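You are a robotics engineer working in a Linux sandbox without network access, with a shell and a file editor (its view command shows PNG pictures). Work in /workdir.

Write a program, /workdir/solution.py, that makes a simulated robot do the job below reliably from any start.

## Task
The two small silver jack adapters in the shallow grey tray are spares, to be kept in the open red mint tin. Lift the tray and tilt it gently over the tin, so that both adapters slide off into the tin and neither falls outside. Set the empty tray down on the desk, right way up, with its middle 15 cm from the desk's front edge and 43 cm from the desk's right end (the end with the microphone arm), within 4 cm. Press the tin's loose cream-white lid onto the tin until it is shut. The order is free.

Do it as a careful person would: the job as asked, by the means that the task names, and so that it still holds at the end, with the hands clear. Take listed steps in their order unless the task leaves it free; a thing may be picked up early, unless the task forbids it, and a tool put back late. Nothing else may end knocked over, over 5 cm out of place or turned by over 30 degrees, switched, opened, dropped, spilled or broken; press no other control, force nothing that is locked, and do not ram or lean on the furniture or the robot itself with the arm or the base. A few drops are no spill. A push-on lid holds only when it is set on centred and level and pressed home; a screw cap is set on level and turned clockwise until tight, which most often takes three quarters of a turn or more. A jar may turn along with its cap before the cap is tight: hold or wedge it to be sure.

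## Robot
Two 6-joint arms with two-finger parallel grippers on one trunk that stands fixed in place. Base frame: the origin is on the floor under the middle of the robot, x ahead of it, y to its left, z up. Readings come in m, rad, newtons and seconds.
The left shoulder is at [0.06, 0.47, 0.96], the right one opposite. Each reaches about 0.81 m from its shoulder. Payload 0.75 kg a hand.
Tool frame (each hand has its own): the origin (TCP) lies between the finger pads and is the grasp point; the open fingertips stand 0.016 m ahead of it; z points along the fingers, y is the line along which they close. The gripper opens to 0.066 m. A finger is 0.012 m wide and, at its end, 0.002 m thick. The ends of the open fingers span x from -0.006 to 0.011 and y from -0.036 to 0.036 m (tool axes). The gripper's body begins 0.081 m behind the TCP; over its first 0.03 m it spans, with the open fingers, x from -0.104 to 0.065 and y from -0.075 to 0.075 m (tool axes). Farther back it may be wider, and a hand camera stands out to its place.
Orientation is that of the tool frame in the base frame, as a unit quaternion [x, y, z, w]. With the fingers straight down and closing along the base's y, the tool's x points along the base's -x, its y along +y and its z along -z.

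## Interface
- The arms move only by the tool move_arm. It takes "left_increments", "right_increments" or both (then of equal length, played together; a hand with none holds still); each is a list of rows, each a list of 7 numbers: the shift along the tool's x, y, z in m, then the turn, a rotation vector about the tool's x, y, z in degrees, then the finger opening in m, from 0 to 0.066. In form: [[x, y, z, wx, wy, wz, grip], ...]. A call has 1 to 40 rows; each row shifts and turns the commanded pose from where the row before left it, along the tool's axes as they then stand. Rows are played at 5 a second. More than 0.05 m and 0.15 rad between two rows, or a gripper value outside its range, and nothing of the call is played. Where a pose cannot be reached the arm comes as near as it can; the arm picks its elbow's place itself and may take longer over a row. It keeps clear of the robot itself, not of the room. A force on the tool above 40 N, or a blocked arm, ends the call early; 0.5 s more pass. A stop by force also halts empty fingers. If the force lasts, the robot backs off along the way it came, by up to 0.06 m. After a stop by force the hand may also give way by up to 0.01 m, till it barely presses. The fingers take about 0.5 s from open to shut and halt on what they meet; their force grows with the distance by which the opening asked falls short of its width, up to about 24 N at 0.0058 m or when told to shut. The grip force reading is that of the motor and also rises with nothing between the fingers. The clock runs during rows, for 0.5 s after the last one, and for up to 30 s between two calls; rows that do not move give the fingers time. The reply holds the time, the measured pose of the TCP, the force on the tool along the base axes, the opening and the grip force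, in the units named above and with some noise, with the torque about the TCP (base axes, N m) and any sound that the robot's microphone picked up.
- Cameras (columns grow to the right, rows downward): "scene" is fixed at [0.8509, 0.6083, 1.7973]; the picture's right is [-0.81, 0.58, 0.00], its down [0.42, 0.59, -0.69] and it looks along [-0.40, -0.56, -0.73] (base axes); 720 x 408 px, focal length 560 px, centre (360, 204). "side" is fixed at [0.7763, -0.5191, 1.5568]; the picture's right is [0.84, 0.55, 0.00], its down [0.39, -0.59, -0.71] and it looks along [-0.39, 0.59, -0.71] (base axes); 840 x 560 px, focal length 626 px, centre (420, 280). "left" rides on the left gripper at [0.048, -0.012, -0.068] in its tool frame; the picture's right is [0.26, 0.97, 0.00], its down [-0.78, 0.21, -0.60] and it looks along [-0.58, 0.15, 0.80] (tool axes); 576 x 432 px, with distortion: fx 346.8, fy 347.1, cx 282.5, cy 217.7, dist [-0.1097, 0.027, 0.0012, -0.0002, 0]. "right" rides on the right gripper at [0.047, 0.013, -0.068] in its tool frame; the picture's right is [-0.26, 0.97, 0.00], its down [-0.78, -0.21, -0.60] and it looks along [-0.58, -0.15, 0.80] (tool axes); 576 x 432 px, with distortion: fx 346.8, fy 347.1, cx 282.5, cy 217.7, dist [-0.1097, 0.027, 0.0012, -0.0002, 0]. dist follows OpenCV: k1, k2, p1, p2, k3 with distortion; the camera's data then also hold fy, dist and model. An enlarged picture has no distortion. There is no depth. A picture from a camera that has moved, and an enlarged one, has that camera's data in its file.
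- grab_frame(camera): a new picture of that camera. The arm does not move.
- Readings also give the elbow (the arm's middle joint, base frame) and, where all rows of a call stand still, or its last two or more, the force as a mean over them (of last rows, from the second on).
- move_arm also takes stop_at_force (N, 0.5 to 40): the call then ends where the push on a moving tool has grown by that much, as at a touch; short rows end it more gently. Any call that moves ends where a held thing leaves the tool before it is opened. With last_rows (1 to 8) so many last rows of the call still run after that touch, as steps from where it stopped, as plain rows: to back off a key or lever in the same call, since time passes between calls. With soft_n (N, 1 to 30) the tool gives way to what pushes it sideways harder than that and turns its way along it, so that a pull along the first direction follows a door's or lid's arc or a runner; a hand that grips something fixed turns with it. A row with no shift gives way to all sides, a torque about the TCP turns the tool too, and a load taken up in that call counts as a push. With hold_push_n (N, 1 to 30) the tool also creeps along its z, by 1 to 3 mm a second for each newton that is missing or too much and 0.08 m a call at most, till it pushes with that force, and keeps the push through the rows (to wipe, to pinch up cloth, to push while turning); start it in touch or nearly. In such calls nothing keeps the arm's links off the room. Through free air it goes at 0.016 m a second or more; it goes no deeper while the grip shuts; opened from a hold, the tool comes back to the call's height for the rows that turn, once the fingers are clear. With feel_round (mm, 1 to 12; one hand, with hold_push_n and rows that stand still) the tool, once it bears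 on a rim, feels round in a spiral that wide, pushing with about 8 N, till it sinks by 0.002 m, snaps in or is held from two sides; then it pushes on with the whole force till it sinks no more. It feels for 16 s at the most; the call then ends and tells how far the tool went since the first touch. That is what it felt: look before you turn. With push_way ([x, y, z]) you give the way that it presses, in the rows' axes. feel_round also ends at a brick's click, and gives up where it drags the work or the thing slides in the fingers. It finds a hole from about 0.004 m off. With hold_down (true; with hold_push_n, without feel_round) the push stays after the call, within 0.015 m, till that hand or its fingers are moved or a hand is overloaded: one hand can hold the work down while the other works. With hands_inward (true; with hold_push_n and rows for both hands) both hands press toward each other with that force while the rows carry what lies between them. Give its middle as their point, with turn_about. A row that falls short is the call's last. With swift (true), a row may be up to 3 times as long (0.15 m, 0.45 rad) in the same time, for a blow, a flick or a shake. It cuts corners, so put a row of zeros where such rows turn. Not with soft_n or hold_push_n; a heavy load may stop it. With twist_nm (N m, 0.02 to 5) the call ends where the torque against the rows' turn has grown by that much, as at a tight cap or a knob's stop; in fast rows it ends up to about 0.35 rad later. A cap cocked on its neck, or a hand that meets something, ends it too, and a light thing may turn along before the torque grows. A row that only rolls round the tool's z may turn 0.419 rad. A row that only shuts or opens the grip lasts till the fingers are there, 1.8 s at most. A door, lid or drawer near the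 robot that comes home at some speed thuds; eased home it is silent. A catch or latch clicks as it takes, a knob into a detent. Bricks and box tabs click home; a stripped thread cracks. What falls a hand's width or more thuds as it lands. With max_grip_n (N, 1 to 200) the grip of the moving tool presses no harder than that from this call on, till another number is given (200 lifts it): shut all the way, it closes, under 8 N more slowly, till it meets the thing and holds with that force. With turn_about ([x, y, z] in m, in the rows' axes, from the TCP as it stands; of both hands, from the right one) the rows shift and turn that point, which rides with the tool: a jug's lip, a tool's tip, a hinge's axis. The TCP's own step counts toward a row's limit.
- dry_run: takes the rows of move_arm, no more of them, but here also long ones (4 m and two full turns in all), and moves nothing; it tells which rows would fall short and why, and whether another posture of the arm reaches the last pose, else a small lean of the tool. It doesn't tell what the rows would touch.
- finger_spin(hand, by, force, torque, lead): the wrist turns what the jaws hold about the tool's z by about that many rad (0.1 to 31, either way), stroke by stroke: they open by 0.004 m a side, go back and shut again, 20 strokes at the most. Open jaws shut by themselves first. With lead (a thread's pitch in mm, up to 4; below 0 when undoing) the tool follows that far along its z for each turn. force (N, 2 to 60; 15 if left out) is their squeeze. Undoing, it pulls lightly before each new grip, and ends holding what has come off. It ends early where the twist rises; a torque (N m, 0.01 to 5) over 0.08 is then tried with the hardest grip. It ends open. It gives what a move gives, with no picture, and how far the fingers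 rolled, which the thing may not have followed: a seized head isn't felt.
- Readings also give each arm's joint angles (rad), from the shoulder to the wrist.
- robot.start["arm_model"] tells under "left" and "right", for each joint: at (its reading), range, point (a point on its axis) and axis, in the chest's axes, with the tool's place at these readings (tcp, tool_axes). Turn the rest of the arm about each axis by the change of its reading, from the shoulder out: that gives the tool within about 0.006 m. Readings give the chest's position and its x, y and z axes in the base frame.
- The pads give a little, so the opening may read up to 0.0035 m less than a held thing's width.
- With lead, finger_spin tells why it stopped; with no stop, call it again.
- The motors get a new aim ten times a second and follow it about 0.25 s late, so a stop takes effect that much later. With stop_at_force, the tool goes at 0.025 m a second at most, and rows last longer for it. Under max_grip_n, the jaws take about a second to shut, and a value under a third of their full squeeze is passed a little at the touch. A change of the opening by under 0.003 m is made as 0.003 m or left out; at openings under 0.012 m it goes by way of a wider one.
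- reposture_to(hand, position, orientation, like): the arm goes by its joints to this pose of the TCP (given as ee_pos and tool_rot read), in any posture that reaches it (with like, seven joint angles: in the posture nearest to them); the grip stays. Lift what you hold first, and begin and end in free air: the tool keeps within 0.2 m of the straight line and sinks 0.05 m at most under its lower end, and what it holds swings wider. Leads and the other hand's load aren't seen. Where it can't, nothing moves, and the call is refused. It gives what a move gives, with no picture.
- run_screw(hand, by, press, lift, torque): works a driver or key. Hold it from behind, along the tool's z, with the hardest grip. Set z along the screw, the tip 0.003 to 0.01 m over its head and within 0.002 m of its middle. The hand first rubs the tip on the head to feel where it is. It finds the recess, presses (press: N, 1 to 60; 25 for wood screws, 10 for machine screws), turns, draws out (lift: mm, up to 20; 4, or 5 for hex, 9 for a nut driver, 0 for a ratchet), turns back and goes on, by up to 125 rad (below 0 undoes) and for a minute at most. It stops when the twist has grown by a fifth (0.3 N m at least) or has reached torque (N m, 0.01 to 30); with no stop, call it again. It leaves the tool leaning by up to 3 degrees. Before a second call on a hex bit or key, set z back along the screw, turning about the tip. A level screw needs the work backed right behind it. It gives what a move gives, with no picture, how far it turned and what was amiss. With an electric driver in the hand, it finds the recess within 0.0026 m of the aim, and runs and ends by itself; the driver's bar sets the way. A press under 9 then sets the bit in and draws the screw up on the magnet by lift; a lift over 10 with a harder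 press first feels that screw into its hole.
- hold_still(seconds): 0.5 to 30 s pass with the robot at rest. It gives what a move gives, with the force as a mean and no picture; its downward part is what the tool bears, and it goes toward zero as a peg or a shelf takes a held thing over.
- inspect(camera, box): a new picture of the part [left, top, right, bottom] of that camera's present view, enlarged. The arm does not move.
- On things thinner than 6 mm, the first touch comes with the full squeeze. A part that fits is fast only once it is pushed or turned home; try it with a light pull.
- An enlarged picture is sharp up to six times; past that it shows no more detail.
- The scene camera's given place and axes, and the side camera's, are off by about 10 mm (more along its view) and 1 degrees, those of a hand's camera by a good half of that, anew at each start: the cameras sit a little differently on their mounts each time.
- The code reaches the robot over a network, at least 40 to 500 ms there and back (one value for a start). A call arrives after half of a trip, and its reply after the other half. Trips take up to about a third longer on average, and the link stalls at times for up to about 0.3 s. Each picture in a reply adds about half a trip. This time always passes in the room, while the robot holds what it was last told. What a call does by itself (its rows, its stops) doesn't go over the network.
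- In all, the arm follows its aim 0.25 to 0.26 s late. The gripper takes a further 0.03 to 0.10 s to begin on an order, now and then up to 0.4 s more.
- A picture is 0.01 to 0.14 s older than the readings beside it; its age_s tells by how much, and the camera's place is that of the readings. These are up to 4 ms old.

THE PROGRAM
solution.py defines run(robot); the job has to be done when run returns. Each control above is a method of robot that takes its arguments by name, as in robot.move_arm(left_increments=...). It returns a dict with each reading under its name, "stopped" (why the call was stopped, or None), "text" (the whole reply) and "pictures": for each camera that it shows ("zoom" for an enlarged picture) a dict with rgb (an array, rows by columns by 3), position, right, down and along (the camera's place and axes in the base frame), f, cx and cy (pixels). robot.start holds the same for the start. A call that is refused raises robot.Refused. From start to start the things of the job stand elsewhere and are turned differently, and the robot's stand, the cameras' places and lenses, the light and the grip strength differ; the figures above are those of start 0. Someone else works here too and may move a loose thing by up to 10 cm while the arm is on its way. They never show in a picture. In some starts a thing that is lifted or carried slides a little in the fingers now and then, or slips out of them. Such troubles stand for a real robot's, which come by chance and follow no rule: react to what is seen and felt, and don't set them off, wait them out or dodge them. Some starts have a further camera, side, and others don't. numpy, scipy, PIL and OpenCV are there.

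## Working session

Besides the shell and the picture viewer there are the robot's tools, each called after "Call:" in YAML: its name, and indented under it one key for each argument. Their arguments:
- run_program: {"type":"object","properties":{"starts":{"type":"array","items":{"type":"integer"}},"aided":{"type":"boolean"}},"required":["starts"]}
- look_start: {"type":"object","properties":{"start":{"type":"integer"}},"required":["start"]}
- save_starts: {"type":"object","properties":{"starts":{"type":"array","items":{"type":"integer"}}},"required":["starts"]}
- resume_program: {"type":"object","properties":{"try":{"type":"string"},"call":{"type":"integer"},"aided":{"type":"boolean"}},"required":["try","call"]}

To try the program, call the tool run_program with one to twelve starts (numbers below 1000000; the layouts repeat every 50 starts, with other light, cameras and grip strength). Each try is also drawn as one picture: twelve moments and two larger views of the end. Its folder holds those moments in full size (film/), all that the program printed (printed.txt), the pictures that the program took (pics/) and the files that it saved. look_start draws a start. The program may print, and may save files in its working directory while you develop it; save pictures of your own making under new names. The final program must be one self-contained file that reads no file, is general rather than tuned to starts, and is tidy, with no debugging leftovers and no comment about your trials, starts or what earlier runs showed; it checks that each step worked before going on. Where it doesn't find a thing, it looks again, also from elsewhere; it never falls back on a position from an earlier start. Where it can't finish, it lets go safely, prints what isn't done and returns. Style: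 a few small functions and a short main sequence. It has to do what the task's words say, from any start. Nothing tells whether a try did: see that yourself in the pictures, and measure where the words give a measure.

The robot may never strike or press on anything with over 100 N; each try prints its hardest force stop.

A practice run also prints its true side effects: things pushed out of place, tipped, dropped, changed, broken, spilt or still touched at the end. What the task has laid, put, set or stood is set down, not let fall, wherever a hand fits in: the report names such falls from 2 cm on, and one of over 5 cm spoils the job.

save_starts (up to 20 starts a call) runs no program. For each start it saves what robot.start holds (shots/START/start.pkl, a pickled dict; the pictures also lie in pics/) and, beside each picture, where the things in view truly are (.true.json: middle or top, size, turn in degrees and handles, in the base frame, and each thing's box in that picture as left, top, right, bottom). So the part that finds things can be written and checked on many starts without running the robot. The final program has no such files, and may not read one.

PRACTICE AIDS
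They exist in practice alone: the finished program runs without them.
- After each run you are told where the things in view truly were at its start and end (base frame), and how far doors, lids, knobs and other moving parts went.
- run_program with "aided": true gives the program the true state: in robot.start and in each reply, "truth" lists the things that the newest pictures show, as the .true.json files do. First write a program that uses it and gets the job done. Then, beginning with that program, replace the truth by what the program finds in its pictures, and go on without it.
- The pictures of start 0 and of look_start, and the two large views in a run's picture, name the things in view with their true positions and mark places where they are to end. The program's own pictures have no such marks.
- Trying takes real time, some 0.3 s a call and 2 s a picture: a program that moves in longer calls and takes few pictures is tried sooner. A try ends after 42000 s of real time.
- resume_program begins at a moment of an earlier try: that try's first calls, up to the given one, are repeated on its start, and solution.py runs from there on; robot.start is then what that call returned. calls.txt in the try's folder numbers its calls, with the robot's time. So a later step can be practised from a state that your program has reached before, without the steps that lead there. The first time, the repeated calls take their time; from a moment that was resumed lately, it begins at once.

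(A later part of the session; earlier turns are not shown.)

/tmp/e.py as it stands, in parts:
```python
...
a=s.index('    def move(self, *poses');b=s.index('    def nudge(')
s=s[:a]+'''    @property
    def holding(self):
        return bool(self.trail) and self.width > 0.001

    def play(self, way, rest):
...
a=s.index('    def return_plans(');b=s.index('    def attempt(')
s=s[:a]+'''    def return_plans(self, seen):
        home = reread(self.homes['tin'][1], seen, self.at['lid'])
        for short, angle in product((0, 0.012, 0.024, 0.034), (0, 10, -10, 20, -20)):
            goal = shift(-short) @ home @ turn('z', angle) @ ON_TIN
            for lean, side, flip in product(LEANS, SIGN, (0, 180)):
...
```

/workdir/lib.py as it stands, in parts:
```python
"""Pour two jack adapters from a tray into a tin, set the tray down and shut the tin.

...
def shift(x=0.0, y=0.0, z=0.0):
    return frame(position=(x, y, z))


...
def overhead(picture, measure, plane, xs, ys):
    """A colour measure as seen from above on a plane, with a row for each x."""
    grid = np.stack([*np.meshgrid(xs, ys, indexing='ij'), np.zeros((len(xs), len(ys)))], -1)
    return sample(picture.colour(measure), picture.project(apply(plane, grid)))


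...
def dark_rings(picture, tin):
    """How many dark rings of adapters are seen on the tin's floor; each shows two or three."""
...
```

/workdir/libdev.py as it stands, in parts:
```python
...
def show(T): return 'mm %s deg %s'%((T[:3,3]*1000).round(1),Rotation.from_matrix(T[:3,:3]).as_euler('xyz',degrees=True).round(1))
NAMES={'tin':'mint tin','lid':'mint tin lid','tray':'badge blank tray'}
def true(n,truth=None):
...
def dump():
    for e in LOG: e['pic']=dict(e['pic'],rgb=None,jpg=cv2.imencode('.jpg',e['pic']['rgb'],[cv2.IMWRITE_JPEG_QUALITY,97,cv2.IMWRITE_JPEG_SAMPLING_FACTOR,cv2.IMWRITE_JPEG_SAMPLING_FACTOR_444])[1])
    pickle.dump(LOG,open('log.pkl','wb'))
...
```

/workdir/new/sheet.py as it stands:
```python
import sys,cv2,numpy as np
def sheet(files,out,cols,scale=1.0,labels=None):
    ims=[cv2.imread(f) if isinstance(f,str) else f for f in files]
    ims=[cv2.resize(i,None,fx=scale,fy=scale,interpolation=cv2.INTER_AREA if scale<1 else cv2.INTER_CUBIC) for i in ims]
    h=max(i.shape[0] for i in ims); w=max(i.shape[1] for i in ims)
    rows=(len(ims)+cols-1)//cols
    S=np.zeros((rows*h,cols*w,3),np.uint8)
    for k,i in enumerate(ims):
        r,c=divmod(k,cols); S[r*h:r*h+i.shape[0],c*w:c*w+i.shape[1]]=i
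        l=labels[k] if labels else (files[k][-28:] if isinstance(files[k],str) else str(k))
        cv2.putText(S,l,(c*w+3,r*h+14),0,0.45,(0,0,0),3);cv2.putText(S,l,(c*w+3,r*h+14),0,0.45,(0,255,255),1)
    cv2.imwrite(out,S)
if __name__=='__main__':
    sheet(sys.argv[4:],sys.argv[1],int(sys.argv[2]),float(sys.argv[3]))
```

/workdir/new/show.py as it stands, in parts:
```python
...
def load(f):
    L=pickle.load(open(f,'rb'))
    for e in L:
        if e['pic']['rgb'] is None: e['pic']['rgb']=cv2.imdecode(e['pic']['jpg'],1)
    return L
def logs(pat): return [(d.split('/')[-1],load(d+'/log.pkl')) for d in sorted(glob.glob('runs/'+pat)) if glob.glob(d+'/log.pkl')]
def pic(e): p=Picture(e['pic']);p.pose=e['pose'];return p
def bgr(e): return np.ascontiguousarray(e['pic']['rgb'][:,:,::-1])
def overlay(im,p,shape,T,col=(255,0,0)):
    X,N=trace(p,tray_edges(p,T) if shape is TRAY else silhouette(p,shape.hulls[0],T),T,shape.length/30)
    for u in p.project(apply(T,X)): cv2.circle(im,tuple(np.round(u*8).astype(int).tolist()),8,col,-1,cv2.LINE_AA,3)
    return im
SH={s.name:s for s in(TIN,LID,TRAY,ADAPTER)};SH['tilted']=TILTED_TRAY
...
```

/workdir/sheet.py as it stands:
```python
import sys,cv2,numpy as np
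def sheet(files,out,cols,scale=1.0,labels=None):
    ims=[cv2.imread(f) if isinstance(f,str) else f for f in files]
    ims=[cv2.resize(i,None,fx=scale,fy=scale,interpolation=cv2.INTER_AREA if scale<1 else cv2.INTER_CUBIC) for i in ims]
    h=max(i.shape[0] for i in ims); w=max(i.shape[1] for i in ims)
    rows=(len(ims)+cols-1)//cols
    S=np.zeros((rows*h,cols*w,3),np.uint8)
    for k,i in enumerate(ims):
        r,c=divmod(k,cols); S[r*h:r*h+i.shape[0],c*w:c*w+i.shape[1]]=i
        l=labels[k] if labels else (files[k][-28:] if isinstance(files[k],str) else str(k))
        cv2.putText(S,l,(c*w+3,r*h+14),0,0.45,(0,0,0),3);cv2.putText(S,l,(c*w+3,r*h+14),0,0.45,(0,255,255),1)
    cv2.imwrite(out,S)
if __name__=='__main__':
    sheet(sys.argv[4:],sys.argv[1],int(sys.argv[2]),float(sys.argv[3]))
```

View /workdir/runs/057_start104/film.png

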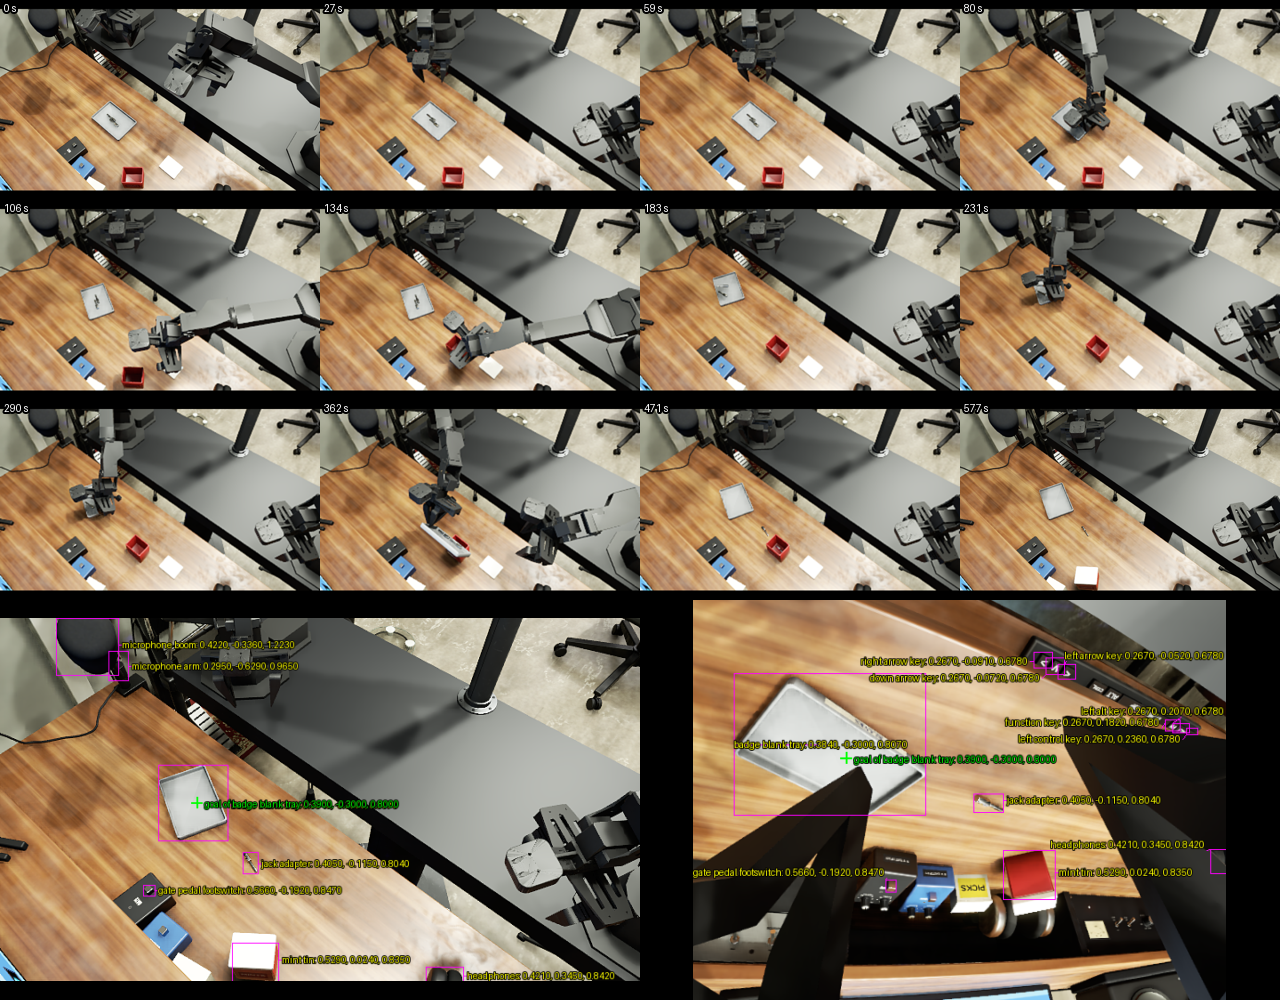

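```bash
cd /workdir; python3 - <<'EOF'
from show import *
ims=[];lab=[]
for run,idx in (('057_start104',(33,43,47,78)),):
    L=logs(run)[0][1]
    for i in idx: ims.append(bgr(L[i]));lab.append(f'{run[9:]} {i} {L[i]["tag"]}')
L=logs('057_start100')[0][1]
for i in (44,48,49,50,51):
    e=L[i];im=bgr(e)
    if 'T' in e: overlay(im,pic(e),SH[e['shape']],e['T'])
    ims.append(im);lab.append(f"100 {i} {e['tag']} {e.get('seen',0):.2f}")
sheet(ims,'v/a.png',3,0.8,lab)
EOF
awk '$1>=126 && $1<=175' runs/057_start100/trace.txt | cut -c1-140; awk '$1>=124 && $1<=150' runs/057_start100/moves.txt | cut -c1-170
```

```text
126 #44 take tin 0.11 626,40,812/-0,0,-87 G -2,-3,19 E -44,-93,12/-0
126 take TROUBLE the tin is not seen where it should be
131 #45 examine tray 0.70 491,-309,797/2,-2,67 G -3,-5,-3 E 2,1,-4/-2
132 #46 marks 16,-2
132 TRAY miss -7,-5,0/0,0,2 true 149,419
137 #47 examine tin 0.61 677,131,792/2,-1,-87 G 11,5,-8 E 6,-1,-8/-0
140 #48 examine tin 0.73 673,131,796/1,1,94 G -16,9,-4 E 3,-1,-4/1
142 #49 take tin 0.29 674,139,797/-0,-0,-86 G 1,8,1 E 4,7,-3/1
142 take TROUBLE the tin is not seen where it should be
147 #50 examine tray 0.69 491,-310,797/2,-2,67 G -3,-3,-3 E 2,1,-3/-2
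148 #51 marks 17,-3
148 TRAY miss -7,-5,0/0,0,2 true 149,419
153 #52 examine tin 0.75 672,130,796/-1,-1,-87 G -15,8,-4 E 3,-1,-4/-0
155 #53 take tin 0.28 673,138,796/-1,-1,-87 G 1,8,0 E 4,7,-4/0
155 take TROUBLE the tin is not seen where it should be
160 #54 examine tray 0.69 491,-310,797/2,-2,67 G -3,-3,-3 E 2,1,-3/-2
161 #55 marks 17,-3
161 TRAY miss -7,-5,0/0,0,2 true 149,419
166 #56 examine tin 0.72 673,131,796/1,-1,-88 G -15,7,-4 E 2,-0,-4/-1
168 #57 take tin 0.27 677,139,796/1,-1,-88 G 4,8,0 E 6,7,-4/-1
168 take TROUBLE the tin is not seen where it should be
173 #58 examine tray 0.69 491,-309,797/2,-2,67 G -5,-3,-3 E 2,1,-3/-2
174 #59 marks 17,-3
174 TRAY miss -7,-5,0/0,0,2 true 149,419
125 l take<g<carry pose 611.6,78.6,913.7 cmd-pose -1,-1,-2 F [-16, 16, 2] q [42, 46, 0, 60, -41, 38, 58] lag [-0.3, 0.3, -0.1, 1.1, 0.3, -1.0] w 0.03
127 l park<clear<attempt pose 493.7,126.9,918.5 cmd-pose 0,3,16 F [14, -13, -4] q [39, 29, 0, 79, -1, 52, 4] lag [0.2, -1.9, 0.3, 0.2, 0.5, -0.1] w 0.066
128 l park<clear<attempt pose 242.0,299.1,1018.5 cmd-pose -2,1,2 F [10, -8, 2] q [44, -27, 0, 124, -1, 72, 4] lag [-0.3, -0.4, -0.0, 0.2, 0.5, -0.3] w 0.066
129 r examine<examine_tray<g pose 369.9,-331.2,922.3 cmd-pose 4,0,-3 F [-12, -5, -2] q [25, -8, 0, 130, -2, 39, 5] lag [-0.0, 1.0, -0.4, -0.5, -0.7, 0.5] w 0.066
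133 r park<use<confirm pose 262.8,-357.7,932.8 cmd-pose -3,-1,-0 F [14, 5, 0] q [31, -32, 0, 147, -3, 45, 9] lag [0.7, -0.7, 0.4, -0.6, 0.5, 0.5] w 0.066
134 r park<use<confirm pose 218.8,-282.0,972.4 cmd-pose 1,2,-2 F [-5, -10, -7] q [53, -29, 0, 136, -4, 58, 14] lag [-0.2, 1.0, -0.3, 0.3, -0.3, -0.2] w 0.066
135 l examine<confirm<take pose 503.0,102.0,943.5 cmd-pose 2,0,-4 F [-14, 13, -2] q [40, 29, 0, 76, -1, 50, 3] lag [0.0, 0.5, -0.3, 0.6, -0.1, -0.5] w 0.066
138 l examine<confirm<take pose 548.1,169.8,941.1 cmd-pose 1,2,1 F [1, -1, 0] q [32, 29, 0, 76, -1, 50, 3] lag [0.1, -0.1, -0.0, 0.4, 0.2, -0.4] w 0.066
141 l take<g<carry pose 654.8,162.2,916.3 cmd-pose 0,0,-3 F [-18, 14, 2] q [35, 45, 0, 61, -45, 41, 65] lag [-0.2, 0.5, -0.2, 1.1, 0.2, -0.3] w 0.03
143 l park<clear<attempt pose 535.1,193.0,920.9 cmd-pose -2,4,15 F [16, -11, -3] q [30, 28, 0, 79, -1, 53, 3] lag [0.1, -2.2, 0.8, 0.3, 0.2, -0.1] w 0.066
144 l park<clear<attempt pose 243.8,298.4,1018.6 cmd-pose -4,2,1 F [10, -8, 2] q [43, -27, 0, 124, 0, 72, 3] lag [-0.6, -0.8, 0.3, 0.4, 0.5, -0.5] w 0.066
145 r examine<examine_tray<g pose 369.3,-331.3,921.4 cmd-pose 5,1,-2 F [-13, -5, 1] q [25, -8, 0, 130, -2, 39, 6] lag [0.0, 1.1, -0.7, -0.7, -0.6, 0.4] w 0.066
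149 r park<use<confirm pose 263.1,-357.0,934.1 cmd-pose -3,-1,-1 F [14, 6, 0] q [31, -32, 0, 147, -3, 46, 9] lag [0.7, -0.6, 0.6, -0.8, 0.2, 0.6] w 0.066
150 r park<use<confirm pose 217.4,-282.0,970.3 cmd-pose 3,2,-0 F [-6, -10, -7] q [53, -29, 0, 136, -4, 58, 15] lag [-0.4, 1.0, -0.7, 0.4, 0.2, -0.9] w 0.066
```

View /workdir/v/a.png

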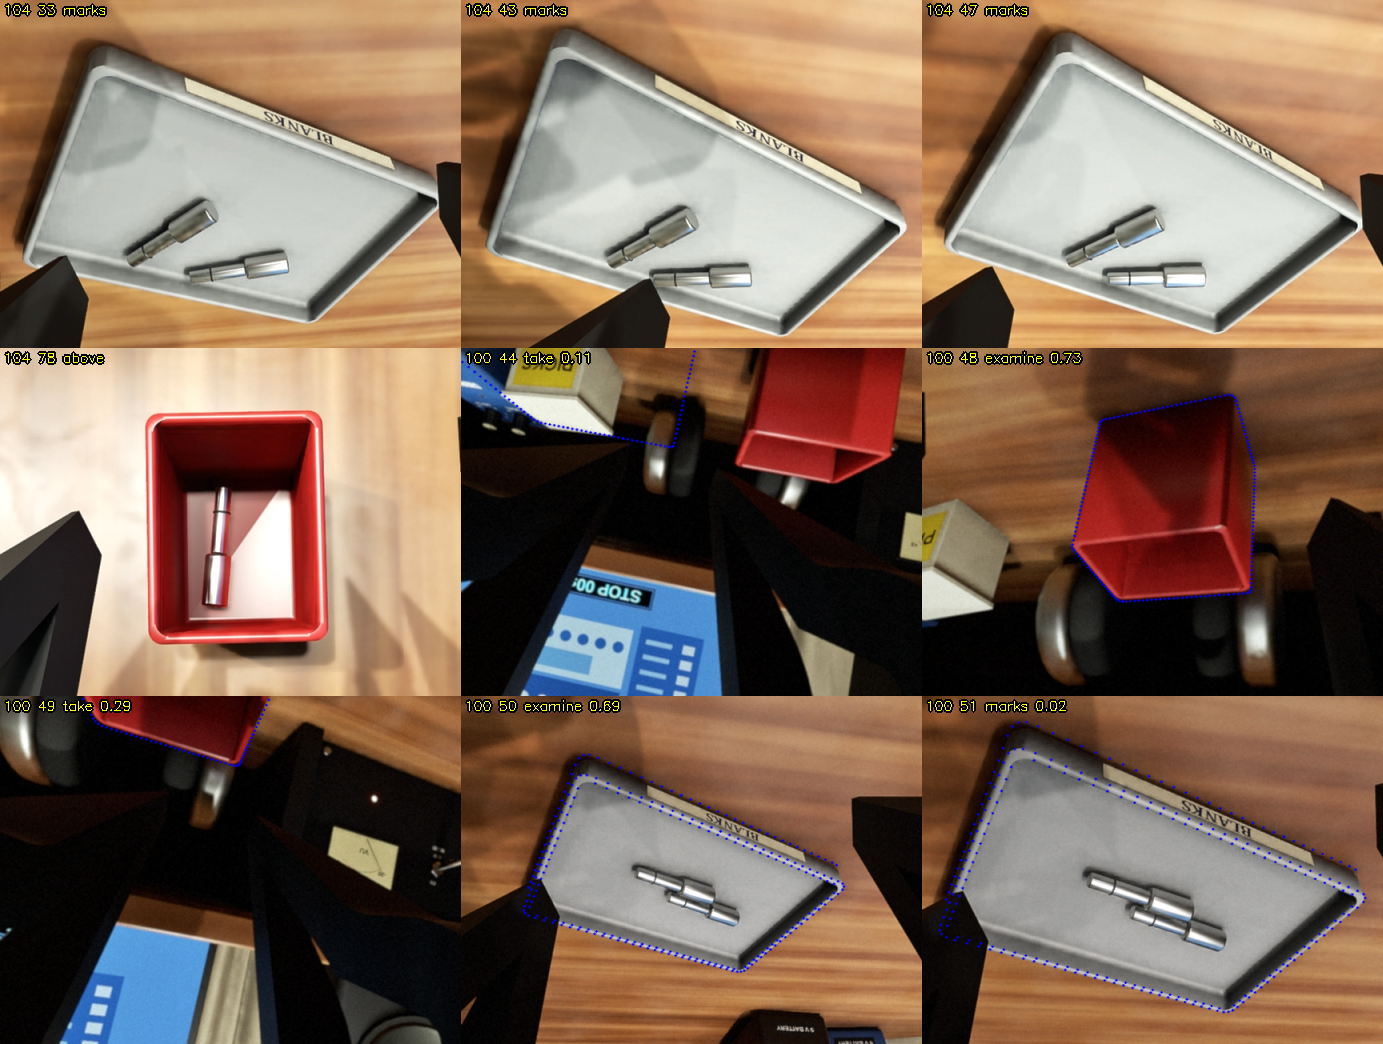

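```bash
cd /workdir; cat runs/0[345]*/trace.txt 2>/dev/null | grep " take tin " | awk '{split($10,e,"[,/]"); d=sqrt(e[1]^2+e[2]^2); print $5, (d>25?"WRONG":"ok")}' | sort | uniq -c | awk '$2<0.5' | tr '\n' ';'; echo; grep -c "held thing left" runs/0[345]*/printed.txt | grep -v ":0" | tr '\n' ' '; echo; cat > t107.py <<'EOF'
from show import *
D=[]
for d in sorted(glob.glob('runs/0[345]*/log.pkl')):
    try: L=pickle.load(open(d,'rb'))
    except Exception: continue
    for i,e in enumerate(L):
        if e['tag']=='above':
            e['pic']['rgb']=cv2.imdecode(e['pic']['jpg'],1)
            tin=[t for t in e['last'] if t['name']=='mint tin']
            ad=[t for t in e['last'] if t['name']=='jack adapter']
            n=sum(norm(np.subtract(a['centre'],tin[0]['centre'])[:2])<.04 for a in ad) if tin else -1
            D.append((d.split('/')[1],i,n,e))
pickle.dump(D,open('above.pkl','wb'))
from collections import Counter
print(len(D),sorted(Counter((n,dark_rings(pic(e),e['T'])) for _,_,n,e in D).items()))
EOF
python3 t107.py
```

```text
      1 0.02 WRONG;      1 0.05 WRONG;      4 0.08 WRONG;      2 0.09 WRONG;      2 0.10 WRONG;      4 0.11 WRONG;      2 0.12 WRONG;      3 0.14 WRONG;      2 0.19 WRONG;      3 0.27 ok;      5 0.28 ok;      1 0.29 ok;      2 0.36 ok;      1 0.39 ok;      2 0.40 ok;      1 0.44 ok;      3 0.45 ok;      1 0.46 ok;
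runs/032_start18/printed.txt:1 runs/034_start20/printed.txt:1 runs/035_start18/printed.txt:2 runs/035_start20/printed.txt:2 runs/039_start8/printed.txt:1 runs/043_start8/printed.txt:1 runs/044_start19/printed.txt:1 runs/045_start21/printed.txt:1 runs/045_start24/printed.txt:1 runs/047_start18/printed.txt:1 runs/047_start20/printed.txt:1 runs/047_start8/printed.txt:1 runs/048_start59/printed.txt:1 runs/049_start66/printed.txt:1 runs/050_start71/printed.txt:1 runs/050_start76/printed.txt:2 runs/057_start104/printed.txt:2 runs/057_start87/printed.txt:1 runs/057_start89/printed.txt:1 Traceback (most recent call last):
  File "/workdir/t107.py", line 8, in <module>
    e['pic']['rgb']=cv2.imdecode(e['pic']['jpg'],1)
                                 ~~~~~~~~^^^^^^^
KeyError: 'jpg'
```

```bash
cd /workdir; sed -i "s/            e\['pic'\]\['rgb'\]=cv2.imdecode(e\['pic'\]\['jpg'\],1)/            if e['pic']['rgb'] is None: e['pic']['rgb']=cv2.imdecode(e['pic']['jpg'],1)/" t107.py; python3 t107.py; cat > t108.py <<'EOF'
from show import *
D=pickle.load(open('above.pkl','rb'))
xs, ys = np.arange(-0.03, 0.03, 0.0005), np.arange(-0.022, 0.022, 0.0005)
ims=[];lab=[]
for r,i,n,e in D:
    p=pic(e);rgb=np.dstack([overhead(p,lambda r,g,b,k=k:(b,g,r)[k],e['T']@shift(z=.008),xs,ys) for k in range(3)])
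    ims.append(np.uint8(np.nan_to_num(rgb)));lab.append(f'{r[1:3]}.{r[9:]} {n} {dark_rings(p,e["T"])}')
sheet(ims[-112:],'v/a.png',16,1.1,lab[-112:])
EOF
python3 t108.py
```

```text
Traceback (most recent call last):
  File "/workdir/t107.py", line 15, in <module>
    print(len(D),sorted(Counter((n,dark_rings(pic(e),e['T'])) for _,_,n,e in D).items()))
                        ~~~~~~~^^^^^^^^^^^^^^^^^^^^^^^^^^^^^^^^^^^^^^^^^^^^^^^^
  File "/workdir/t107.py", line 15, in <genexpr>
    print(len(D),sorted(Counter((n,dark_rings(pic(e),e['T'])) for _,_,n,e in D).items()))
                                                     ~^^^^^
KeyError: 'T'
Traceback (most recent call last):
  File "/workdir/t108.py", line 6, in <module>
    p=pic(e);rgb=np.dstack([overhead(p,lambda r,g,b,k=k:(b,g,r)[k],e['T']@shift(z=.008),xs,ys) for k in range(3)])
                                                                   ~^^^^^
KeyError: 'T'
```

View /workdir/v/a.png

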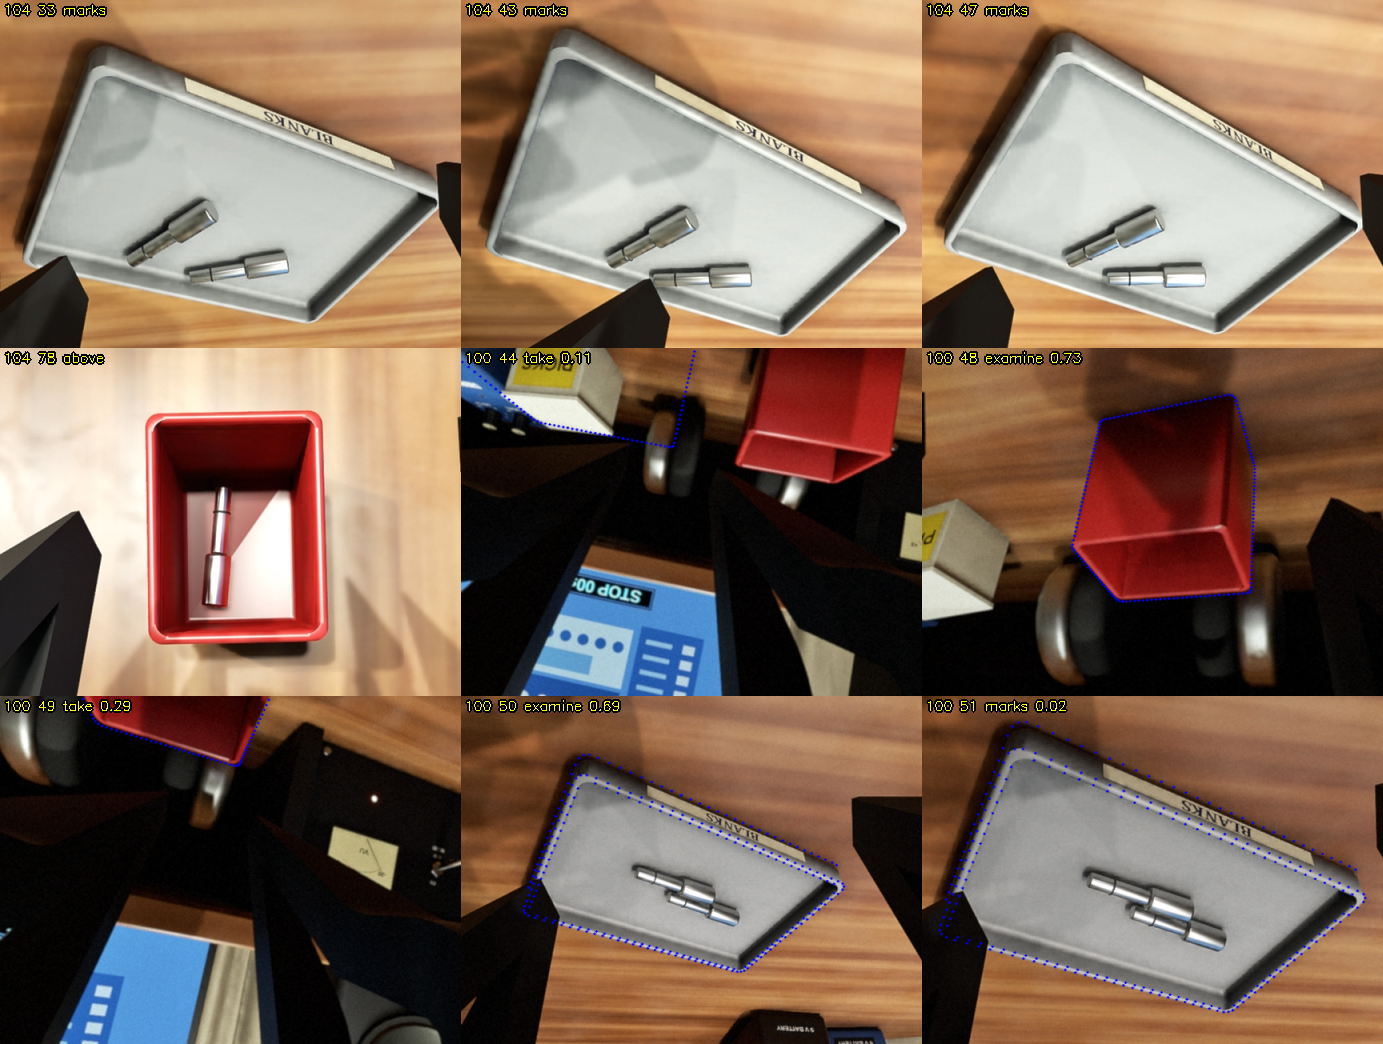

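```bash
cd /workdir; sed -i "s/if e\['tag'\]=='above':/if e['tag']=='above' and 'T' in e:/" t107.py; python3 t107.py && python3 t108.py
```

```text
112 [((np.int64(1), 0), 3), ((np.int64(1), 4), 1), ((np.int64(2), 2), 9), ((np.int64(2), 3), 18), ((np.int64(2), 4), 13), ((np.int64(2), 5), 20), ((np.int64(2), 6), 30), ((np.int64(2), 7), 6), ((np.int64(2), 8), 9), ((np.int64(2), 9), 3)]
```

View /workdir/v/a.png

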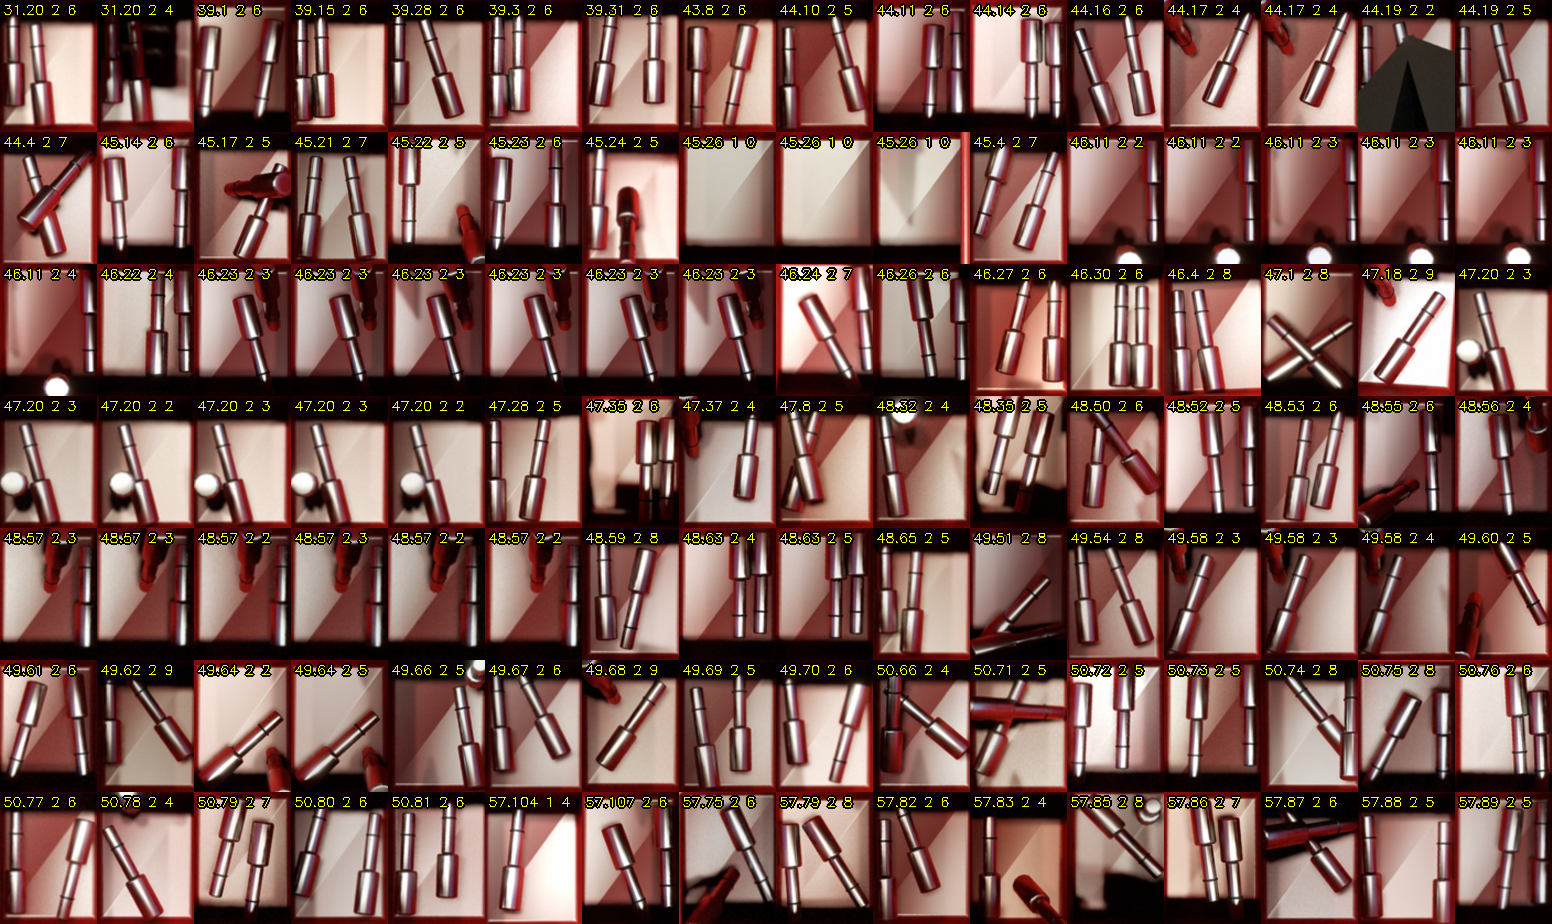

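```bash
cd /workdir; cat > t109.py <<'EOF'
from show import *
D=pickle.load(open('above.pkl','rb'))
def disc(n): return cv2.getStructuringElement(cv2.MORPH_ELLIPSE,(n,n))
xs,ys=np.arange(-0.028,0.0281,0.0005),np.arange(-0.0205,0.0206,0.0005)
ims=[];lab=[]
for r,i,n,e in D:
    if r=='045_start26': continue
    p=pic(e);T=e['T']@shift(z=.07)
    rgb=np.dstack([overhead(p,lambda r,g,b,k=k:(b,g,r)[k],T,xs,ys) for k in range(3)])
    I=np.nan_to_num(overhead(p,lambda r,g,b:np.log(b+25),T,xs,ys))
    C=cv2.morphologyEx(I,cv2.MORPH_CLOSE,disc(19))
    W=cv2.morphologyEx(C,cv2.MORPH_TOPHAT,disc(21))
    F=np.dstack([np.zeros_like(I),np.clip(W*255,0,255),np.clip((C-I)*255,0,255)])
    ims.append(np.hstack([np.uint8(np.nan_to_num(rgb)),np.uint8(F)]));lab.append(f'{r[1:3]}.{r[9:]} {n}')
keepi=[k for k in range(len(lab)) if k==0 or lab[k]!=lab[k-1]]
sheet([ims[k] for k in keepi][-72:],'v/a.png',9,1.0,[lab[k] for k in keepi][-72:])
EOF
python3 t109.py
```

```text
(no output)
```

View /workdir/v/a.png

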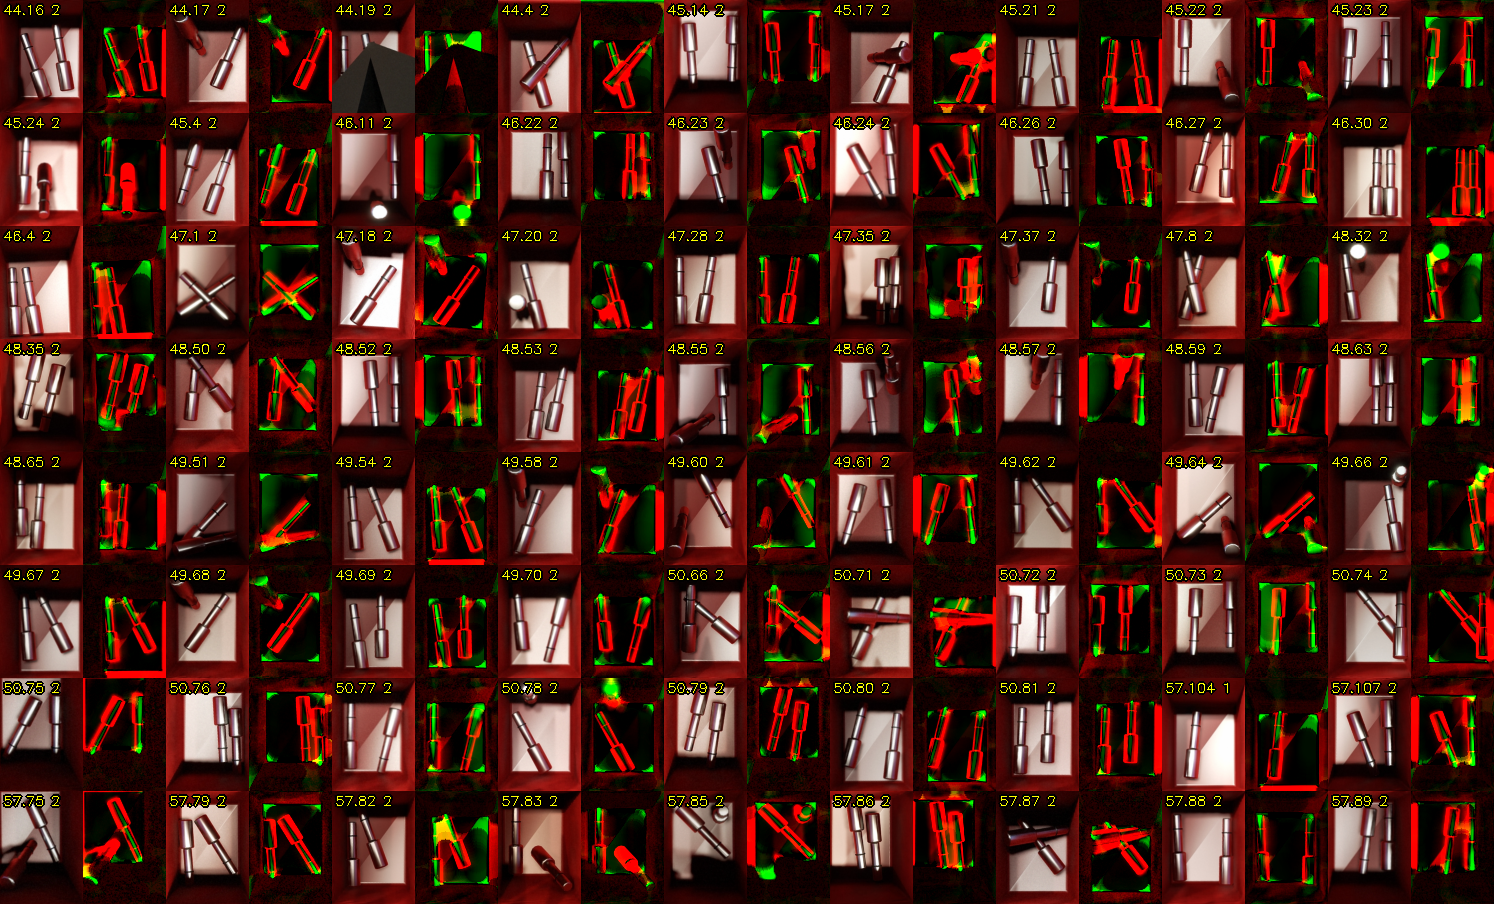

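```bash
cd /workdir; cat > t110.py <<'EOF'
from show import *
D=pickle.load(open('above.pkl','rb'))
def parts(picture,tin,thr=.4,k=11,L=52,W=15):
    xs, ys = np.arange(-0.03, 0.0301, 0.001), np.arange(-0.022, 0.0221, 0.001)
    image = np.nan_to_num(overhead(picture, lambda r, g, b: -np.log(b + 25), tin @ shift(z=0.005), xs, ys))
    marks = np.float32(cv2.morphologyEx(image, cv2.MORPH_TOPHAT, cv2.getStructuringElement(cv2.MORPH_ELLIPSE,(k,k))) > thr)
    m0=marks.copy();out=[]
    def bar(angle,l,w,c=(30,30),size=(61,61)): return cv2.fillConvexPoly(np.zeros(size),np.int32(np.round(cv2.boxPoints((c,(w,l),angle)))),1)
    for _ in range(3):
        sc=np.array([cv2.filter2D(marks,-1,bar(a,46,10),borderType=cv2.BORDER_CONSTANT) for a in range(0,180,5)])
        a,i,j=np.unravel_index(sc.argmax(),sc.shape);out.append(int(round(sc.max())))
        marks=marks*(1-bar(5.*a,L,W,(float(j),float(i)),marks.shape)).astype(np.float32)
    return out,m0,marks
if __name__=='__main__':
  for thr,k,W in ((.4,11,15),(.3,11,15),(.5,11,15),(.4,9,15),(.4,13,15),(.4,11,13),(.25,7,13),(.35,7,13)):
    R=[(r,n,parts(pic(e),e['T'],thr,k,52,W)[0]) for r,i,n,e in D]
    two=np.array([x for r,n,x in R if n==2]);
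    print(thr,k,W,'second',np.percentile(two[:,1],[0,5,10,20,50]),'third',np.percentile(two[:,2],[50,80,90,95,100]),[x for r,n,x in R if n!=2])
EOF
python3 t110.py
```

```text
0.4 11 15 second [ 48.  132.3 152.  166.4 207.5] third [121.5 149.  159.3 164.6 211. ] [[223, 125, 64], [218, 114, 75], [235, 155, 51], [234, 157, 49]]
0.3 11 15 second [ 52.   144.55 165.   176.   221.5 ] third [131.  158.6 169.3 174.  211. ] [[223, 133, 70], [219, 114, 76], [272, 165, 52], [265, 197, 51]]
0.5 11 15 second [ 41.   118.75 139.7  159.4  189.  ] third [113.5 137.  148.6 156.6 208. ] [[222, 117, 59], [217, 114, 73], [187, 138, 51], [211, 157, 49]]
0.4 9 15 second [ 71.  121.7 135.4 155.4 190.5] third [111.  140.6 149.  157.3 207. ] [[212, 125, 62], [206, 114, 75], [216, 154, 51], [214, 157, 49]]
0.4 13 15 second [ 55.  140.1 160.7 168.8 221. ] third [127.  153.8 166.3 176.9 213. ] [[225, 125, 67], [218, 114, 75], [262, 159, 95], [249, 157, 49]]
0.4 11 13 second [ 52.   139.25 156.4  169.8  207.5 ] third [126.5 151.6 161.  166.  214. ] [[223, 125, 64], [218, 114, 75], [235, 155, 54], [234, 157, 51]]
0.25 7 13 second [ 70.   113.35 122.1  143.4  175.  ] third [118.5 144.  150.  158.2 169. ] [[154, 109, 46], [160, 111, 46], [239, 161, 54], [233, 156, 54]]
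0.35 7 13 second [ 57.  100.7 111.  132.8 158. ] third [104.   120.2  136.3  145.65 161.  ] [[150, 104, 46], [152, 111, 46], [201, 152, 54], [203, 154, 51]]
```

```bash
cd /workdir; python3 - <<'EOF'
s=open('t110.py').read()
s=s.replace("marks = np.float32(cv2.morphologyEx(image, cv2.MORPH_TOPHAT, cv2.getStructuringElement(cv2.MORPH_ELLIPSE,(k,k))) > thr)",
"image=np.pad(image,k);marks = np.float32(cv2.morphologyEx(image, cv2.MORPH_TOPHAT, cv2.getStructuringElement(cv2.MORPH_ELLIPSE,(k,k))) > thr)[k:-k,k:-k]")
open('t110.py','w').write(s)
EOF
python3 t110.py; cat > t111.py <<'EOF'
from t110 import *
ims=[];lab=[]
for r,i,n,e in D:
    o,m0,m=parts(pic(e),e['T'],.35,11,52,14)
    xs, ys = np.arange(-0.03, 0.0301, 0.001), np.arange(-0.022, 0.0221, 0.001)
    rgb=np.dstack([overhead(pic(e),lambda r,g,b,k=k:(b,g,r)[k],e['T']@shift(z=.005),xs,ys) for k in range(3)])
    ims.append(cv2.resize(np.hstack([np.uint8(np.nan_to_num(rgb)),np.uint8(np.dstack([m0*255]*3))]),None,fx=2,fy=2,interpolation=0));lab.append((f'{r[1:3]}.{r[9:]}',f' {o[1]} {o[2]}'))
keepi=[k for k in range(len(lab)) if k==0 or lab[k][0]!=lab[k-1][0]]
sheet([ims[k] for k in keepi][-72:],'v/a.png',9,1.0,[''.join(lab[k]) for k in keepi][-72:])
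EOF
python3 t111.py
```

```text
0.4 11 15 second [  2.   15.4  30.7  50.4 101. ] third [ 0.    3.6  12.6  18.65 83.  ] [[0, 0, 0], [0, 0, 0], [136, 5, 0], [230, 0, 0]]
0.3 11 15 second [  6.    23.35  41.    60.   119.  ] third [ 1.   8.  24.  29.3 66. ] [[0, 0, 0], [0, 0, 0], [177, 6, 0], [256, 1, 0]]
0.5 11 15 second [ 3.  14.4 24.7 44.  82. ] third [ 0.    2.    4.3  12.65 43.  ] [[0, 0, 0], [0, 0, 0], [90, 6, 0], [205, 0, 0]]
0.4 9 15 second [ 2.  15.1 28.5 43.4 93. ] third [ 0.   2.6  6.3 14.  47. ] [[0, 0, 0], [0, 0, 0], [110, 4, 0], [209, 0, 0]]
0.4 13 15 second [  2.   19.7  34.3  58.  106. ] third [ 1.   10.2  18.   24.65 84.  ] [[0, 0, 0], [0, 0, 0], [170, 9, 0], [244, 2, 0]]
0.4 11 13 second [  3.    24.05  34.7   59.8  110.  ] third [ 1.5  6.  16.3 24.6 97. ] [[0, 0, 0], [0, 0, 0], [136, 6, 0], [230, 2, 0]]
0.25 7 13 second [ 16.    28.05  33.    44.6  103.5 ] third [ 0.   4.  13.3 21.2 56. ] [[0, 0, 0], [0, 0, 0], [135, 7, 0], [226, 3, 0]]
0.35 7 13 second [ 5.   16.05 20.7  33.   76.5 ] third [ 0.    3.6  11.   14.65 55.  ] [[0, 0, 0], [0, 0, 0], [94, 7, 0], [197, 0, 0]]
```

View /workdir/v/a.png

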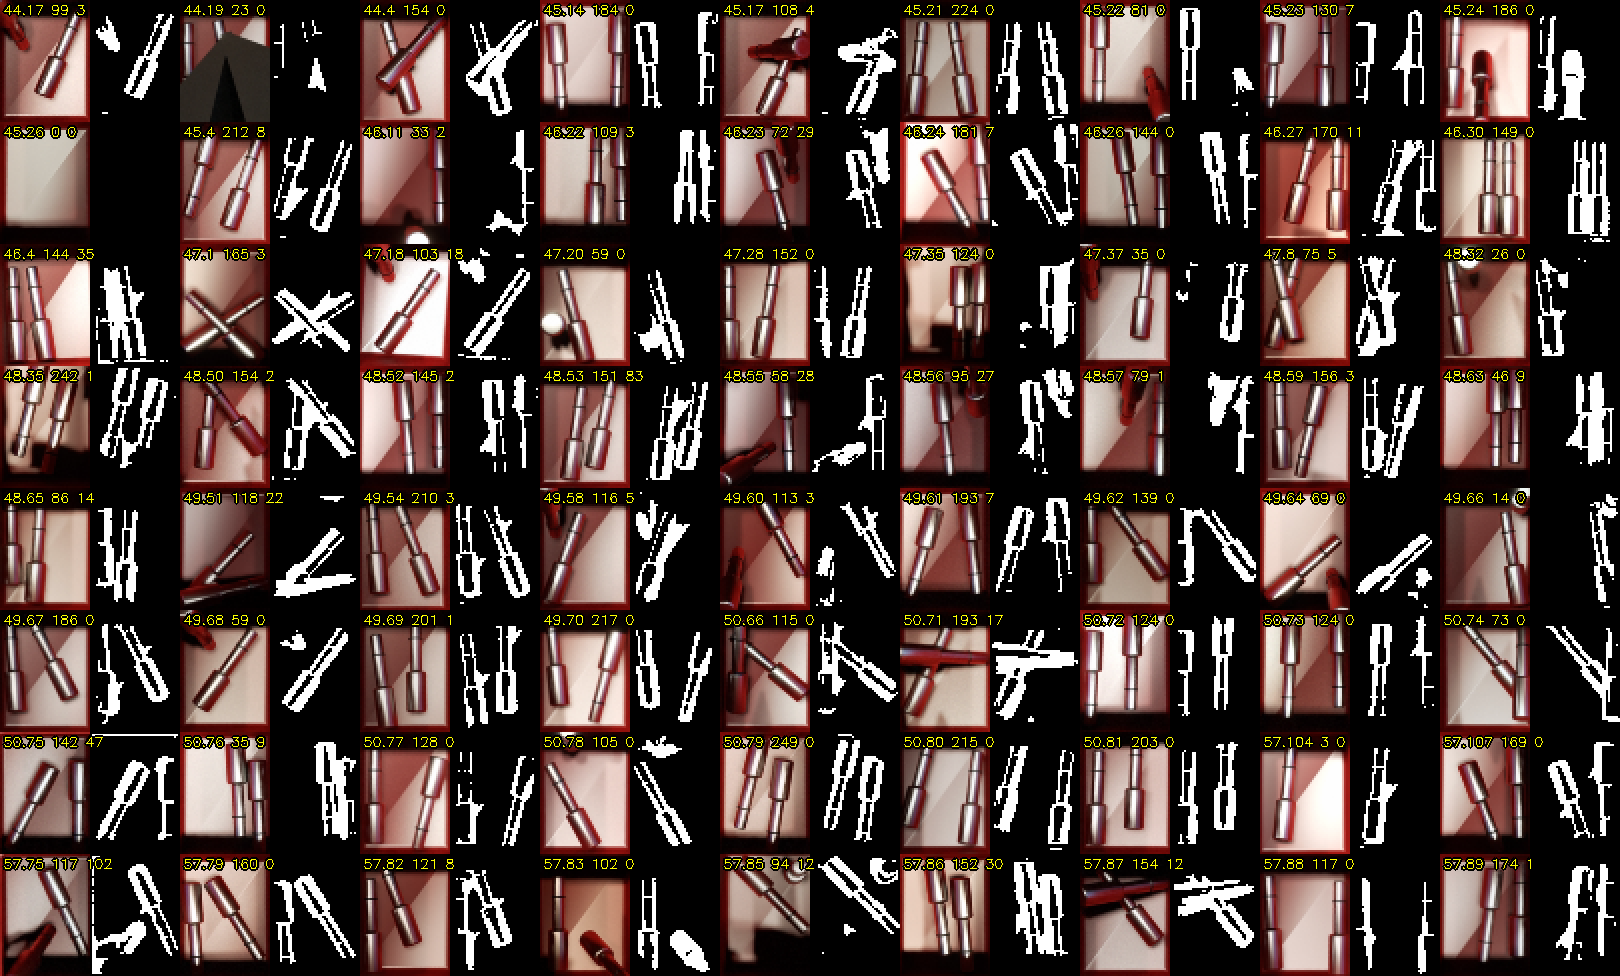

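```bash
cd /workdir; cat > t112.py <<'EOF'
from show import *
D=pickle.load(open('above.pkl','rb'))
def bar(angle,l,w,c=(30,30),size=(61,61)): return cv2.fillConvexPoly(np.zeros(size),np.int32(np.round(cv2.boxPoints((c,(w,l),angle)))),1)
def marks_of(picture,tin,thr,m):
    xs, ys = np.arange(-0.03+m, 0.0301-m, 0.001), np.arange(-0.022+m, 0.0221-m, 0.001)
    image = np.pad(np.nan_to_num(overhead(picture, lambda r, g, b: -np.log(b + 25), tin @ shift(z=0.005), xs, ys)),11)
    return np.float32(cv2.morphologyEx(image, cv2.MORPH_TOPHAT, cv2.getStructuringElement(cv2.MORPH_ELLIPSE,(11,11))) > thr)
def rest(marks,W):
    sc=np.array([cv2.filter2D(marks,-1,bar(a,52,W),borderType=cv2.BORDER_CONSTANT) for a in range(0,180,5)])
    a,i,j=np.unravel_index(sc.argmax(),sc.shape)
    return int(round(marks.sum()-sc.max())),marks*(1-bar(5.*a,52,W,(float(j),float(i)),marks.shape)).astype(np.float32)
for thr,m,W in ((.4,.001,12),(.4,.001,11),(.4,.001,13),(.45,.001,12),(.35,.001,12),(.4,.002,12),(.4,.0015,11)):
    P={};N=[];T=[]
    for r,i,n,e in D:
        M=marks_of(pic(e),e['T'],thr,m);a,M2=rest(M,W)
        if n==2: P[r]=max(P.get(r,0),a);N.append(rest(rest(M,15)[1],W)[0])
        else: T.append(a)
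    print(thr,m,W,'two',sorted(P.values())[:9],'one',np.percentile(N,[50,80,90,95,100]),T)
EOF
python3 t112.py
```

```text
0.4 0.001 12 two [3, 19, 31, 37, 41, 49, 50, 56, 59] one [ 4.   14.2  37.9  49.95 72.  ] [0, 0, 0, 6]
0.4 0.001 11 two [3, 20, 31, 44, 50, 52, 62, 65, 67] one [ 5.  15.8 38.5 54.9 75. ] [0, 0, 0, 6]
0.4 0.001 13 two [3, 16, 19, 27, 31, 34, 41, 44, 50] one [ 3.  13.2 33.2 46.6 66. ] [0, 0, 0, 0]
0.45 0.001 12 two [2, 18, 24, 31, 33, 39, 45, 53, 54] one [ 3.   15.   35.6  46.65 67.  ] [0, 0, 0, 6]
0.35 0.001 12 two [3, 25, 35, 47, 52, 55, 58, 59, 63] one [ 7.  18.6 42.6 52.  78. ] [0, 0, 0, 6]
0.4 0.002 12 two [2, 19, 31, 37, 41, 47, 50, 55, 56] one [ 5.   21.   37.   49.95 74.  ] [0, 0, 0, 6]
0.4 0.0015 11 two [5, 20, 41, 41, 50, 52, 64, 68, 70] one [ 5.   19.6  39.3  53.25 81.  ] [0, 0, 0, 7]
```

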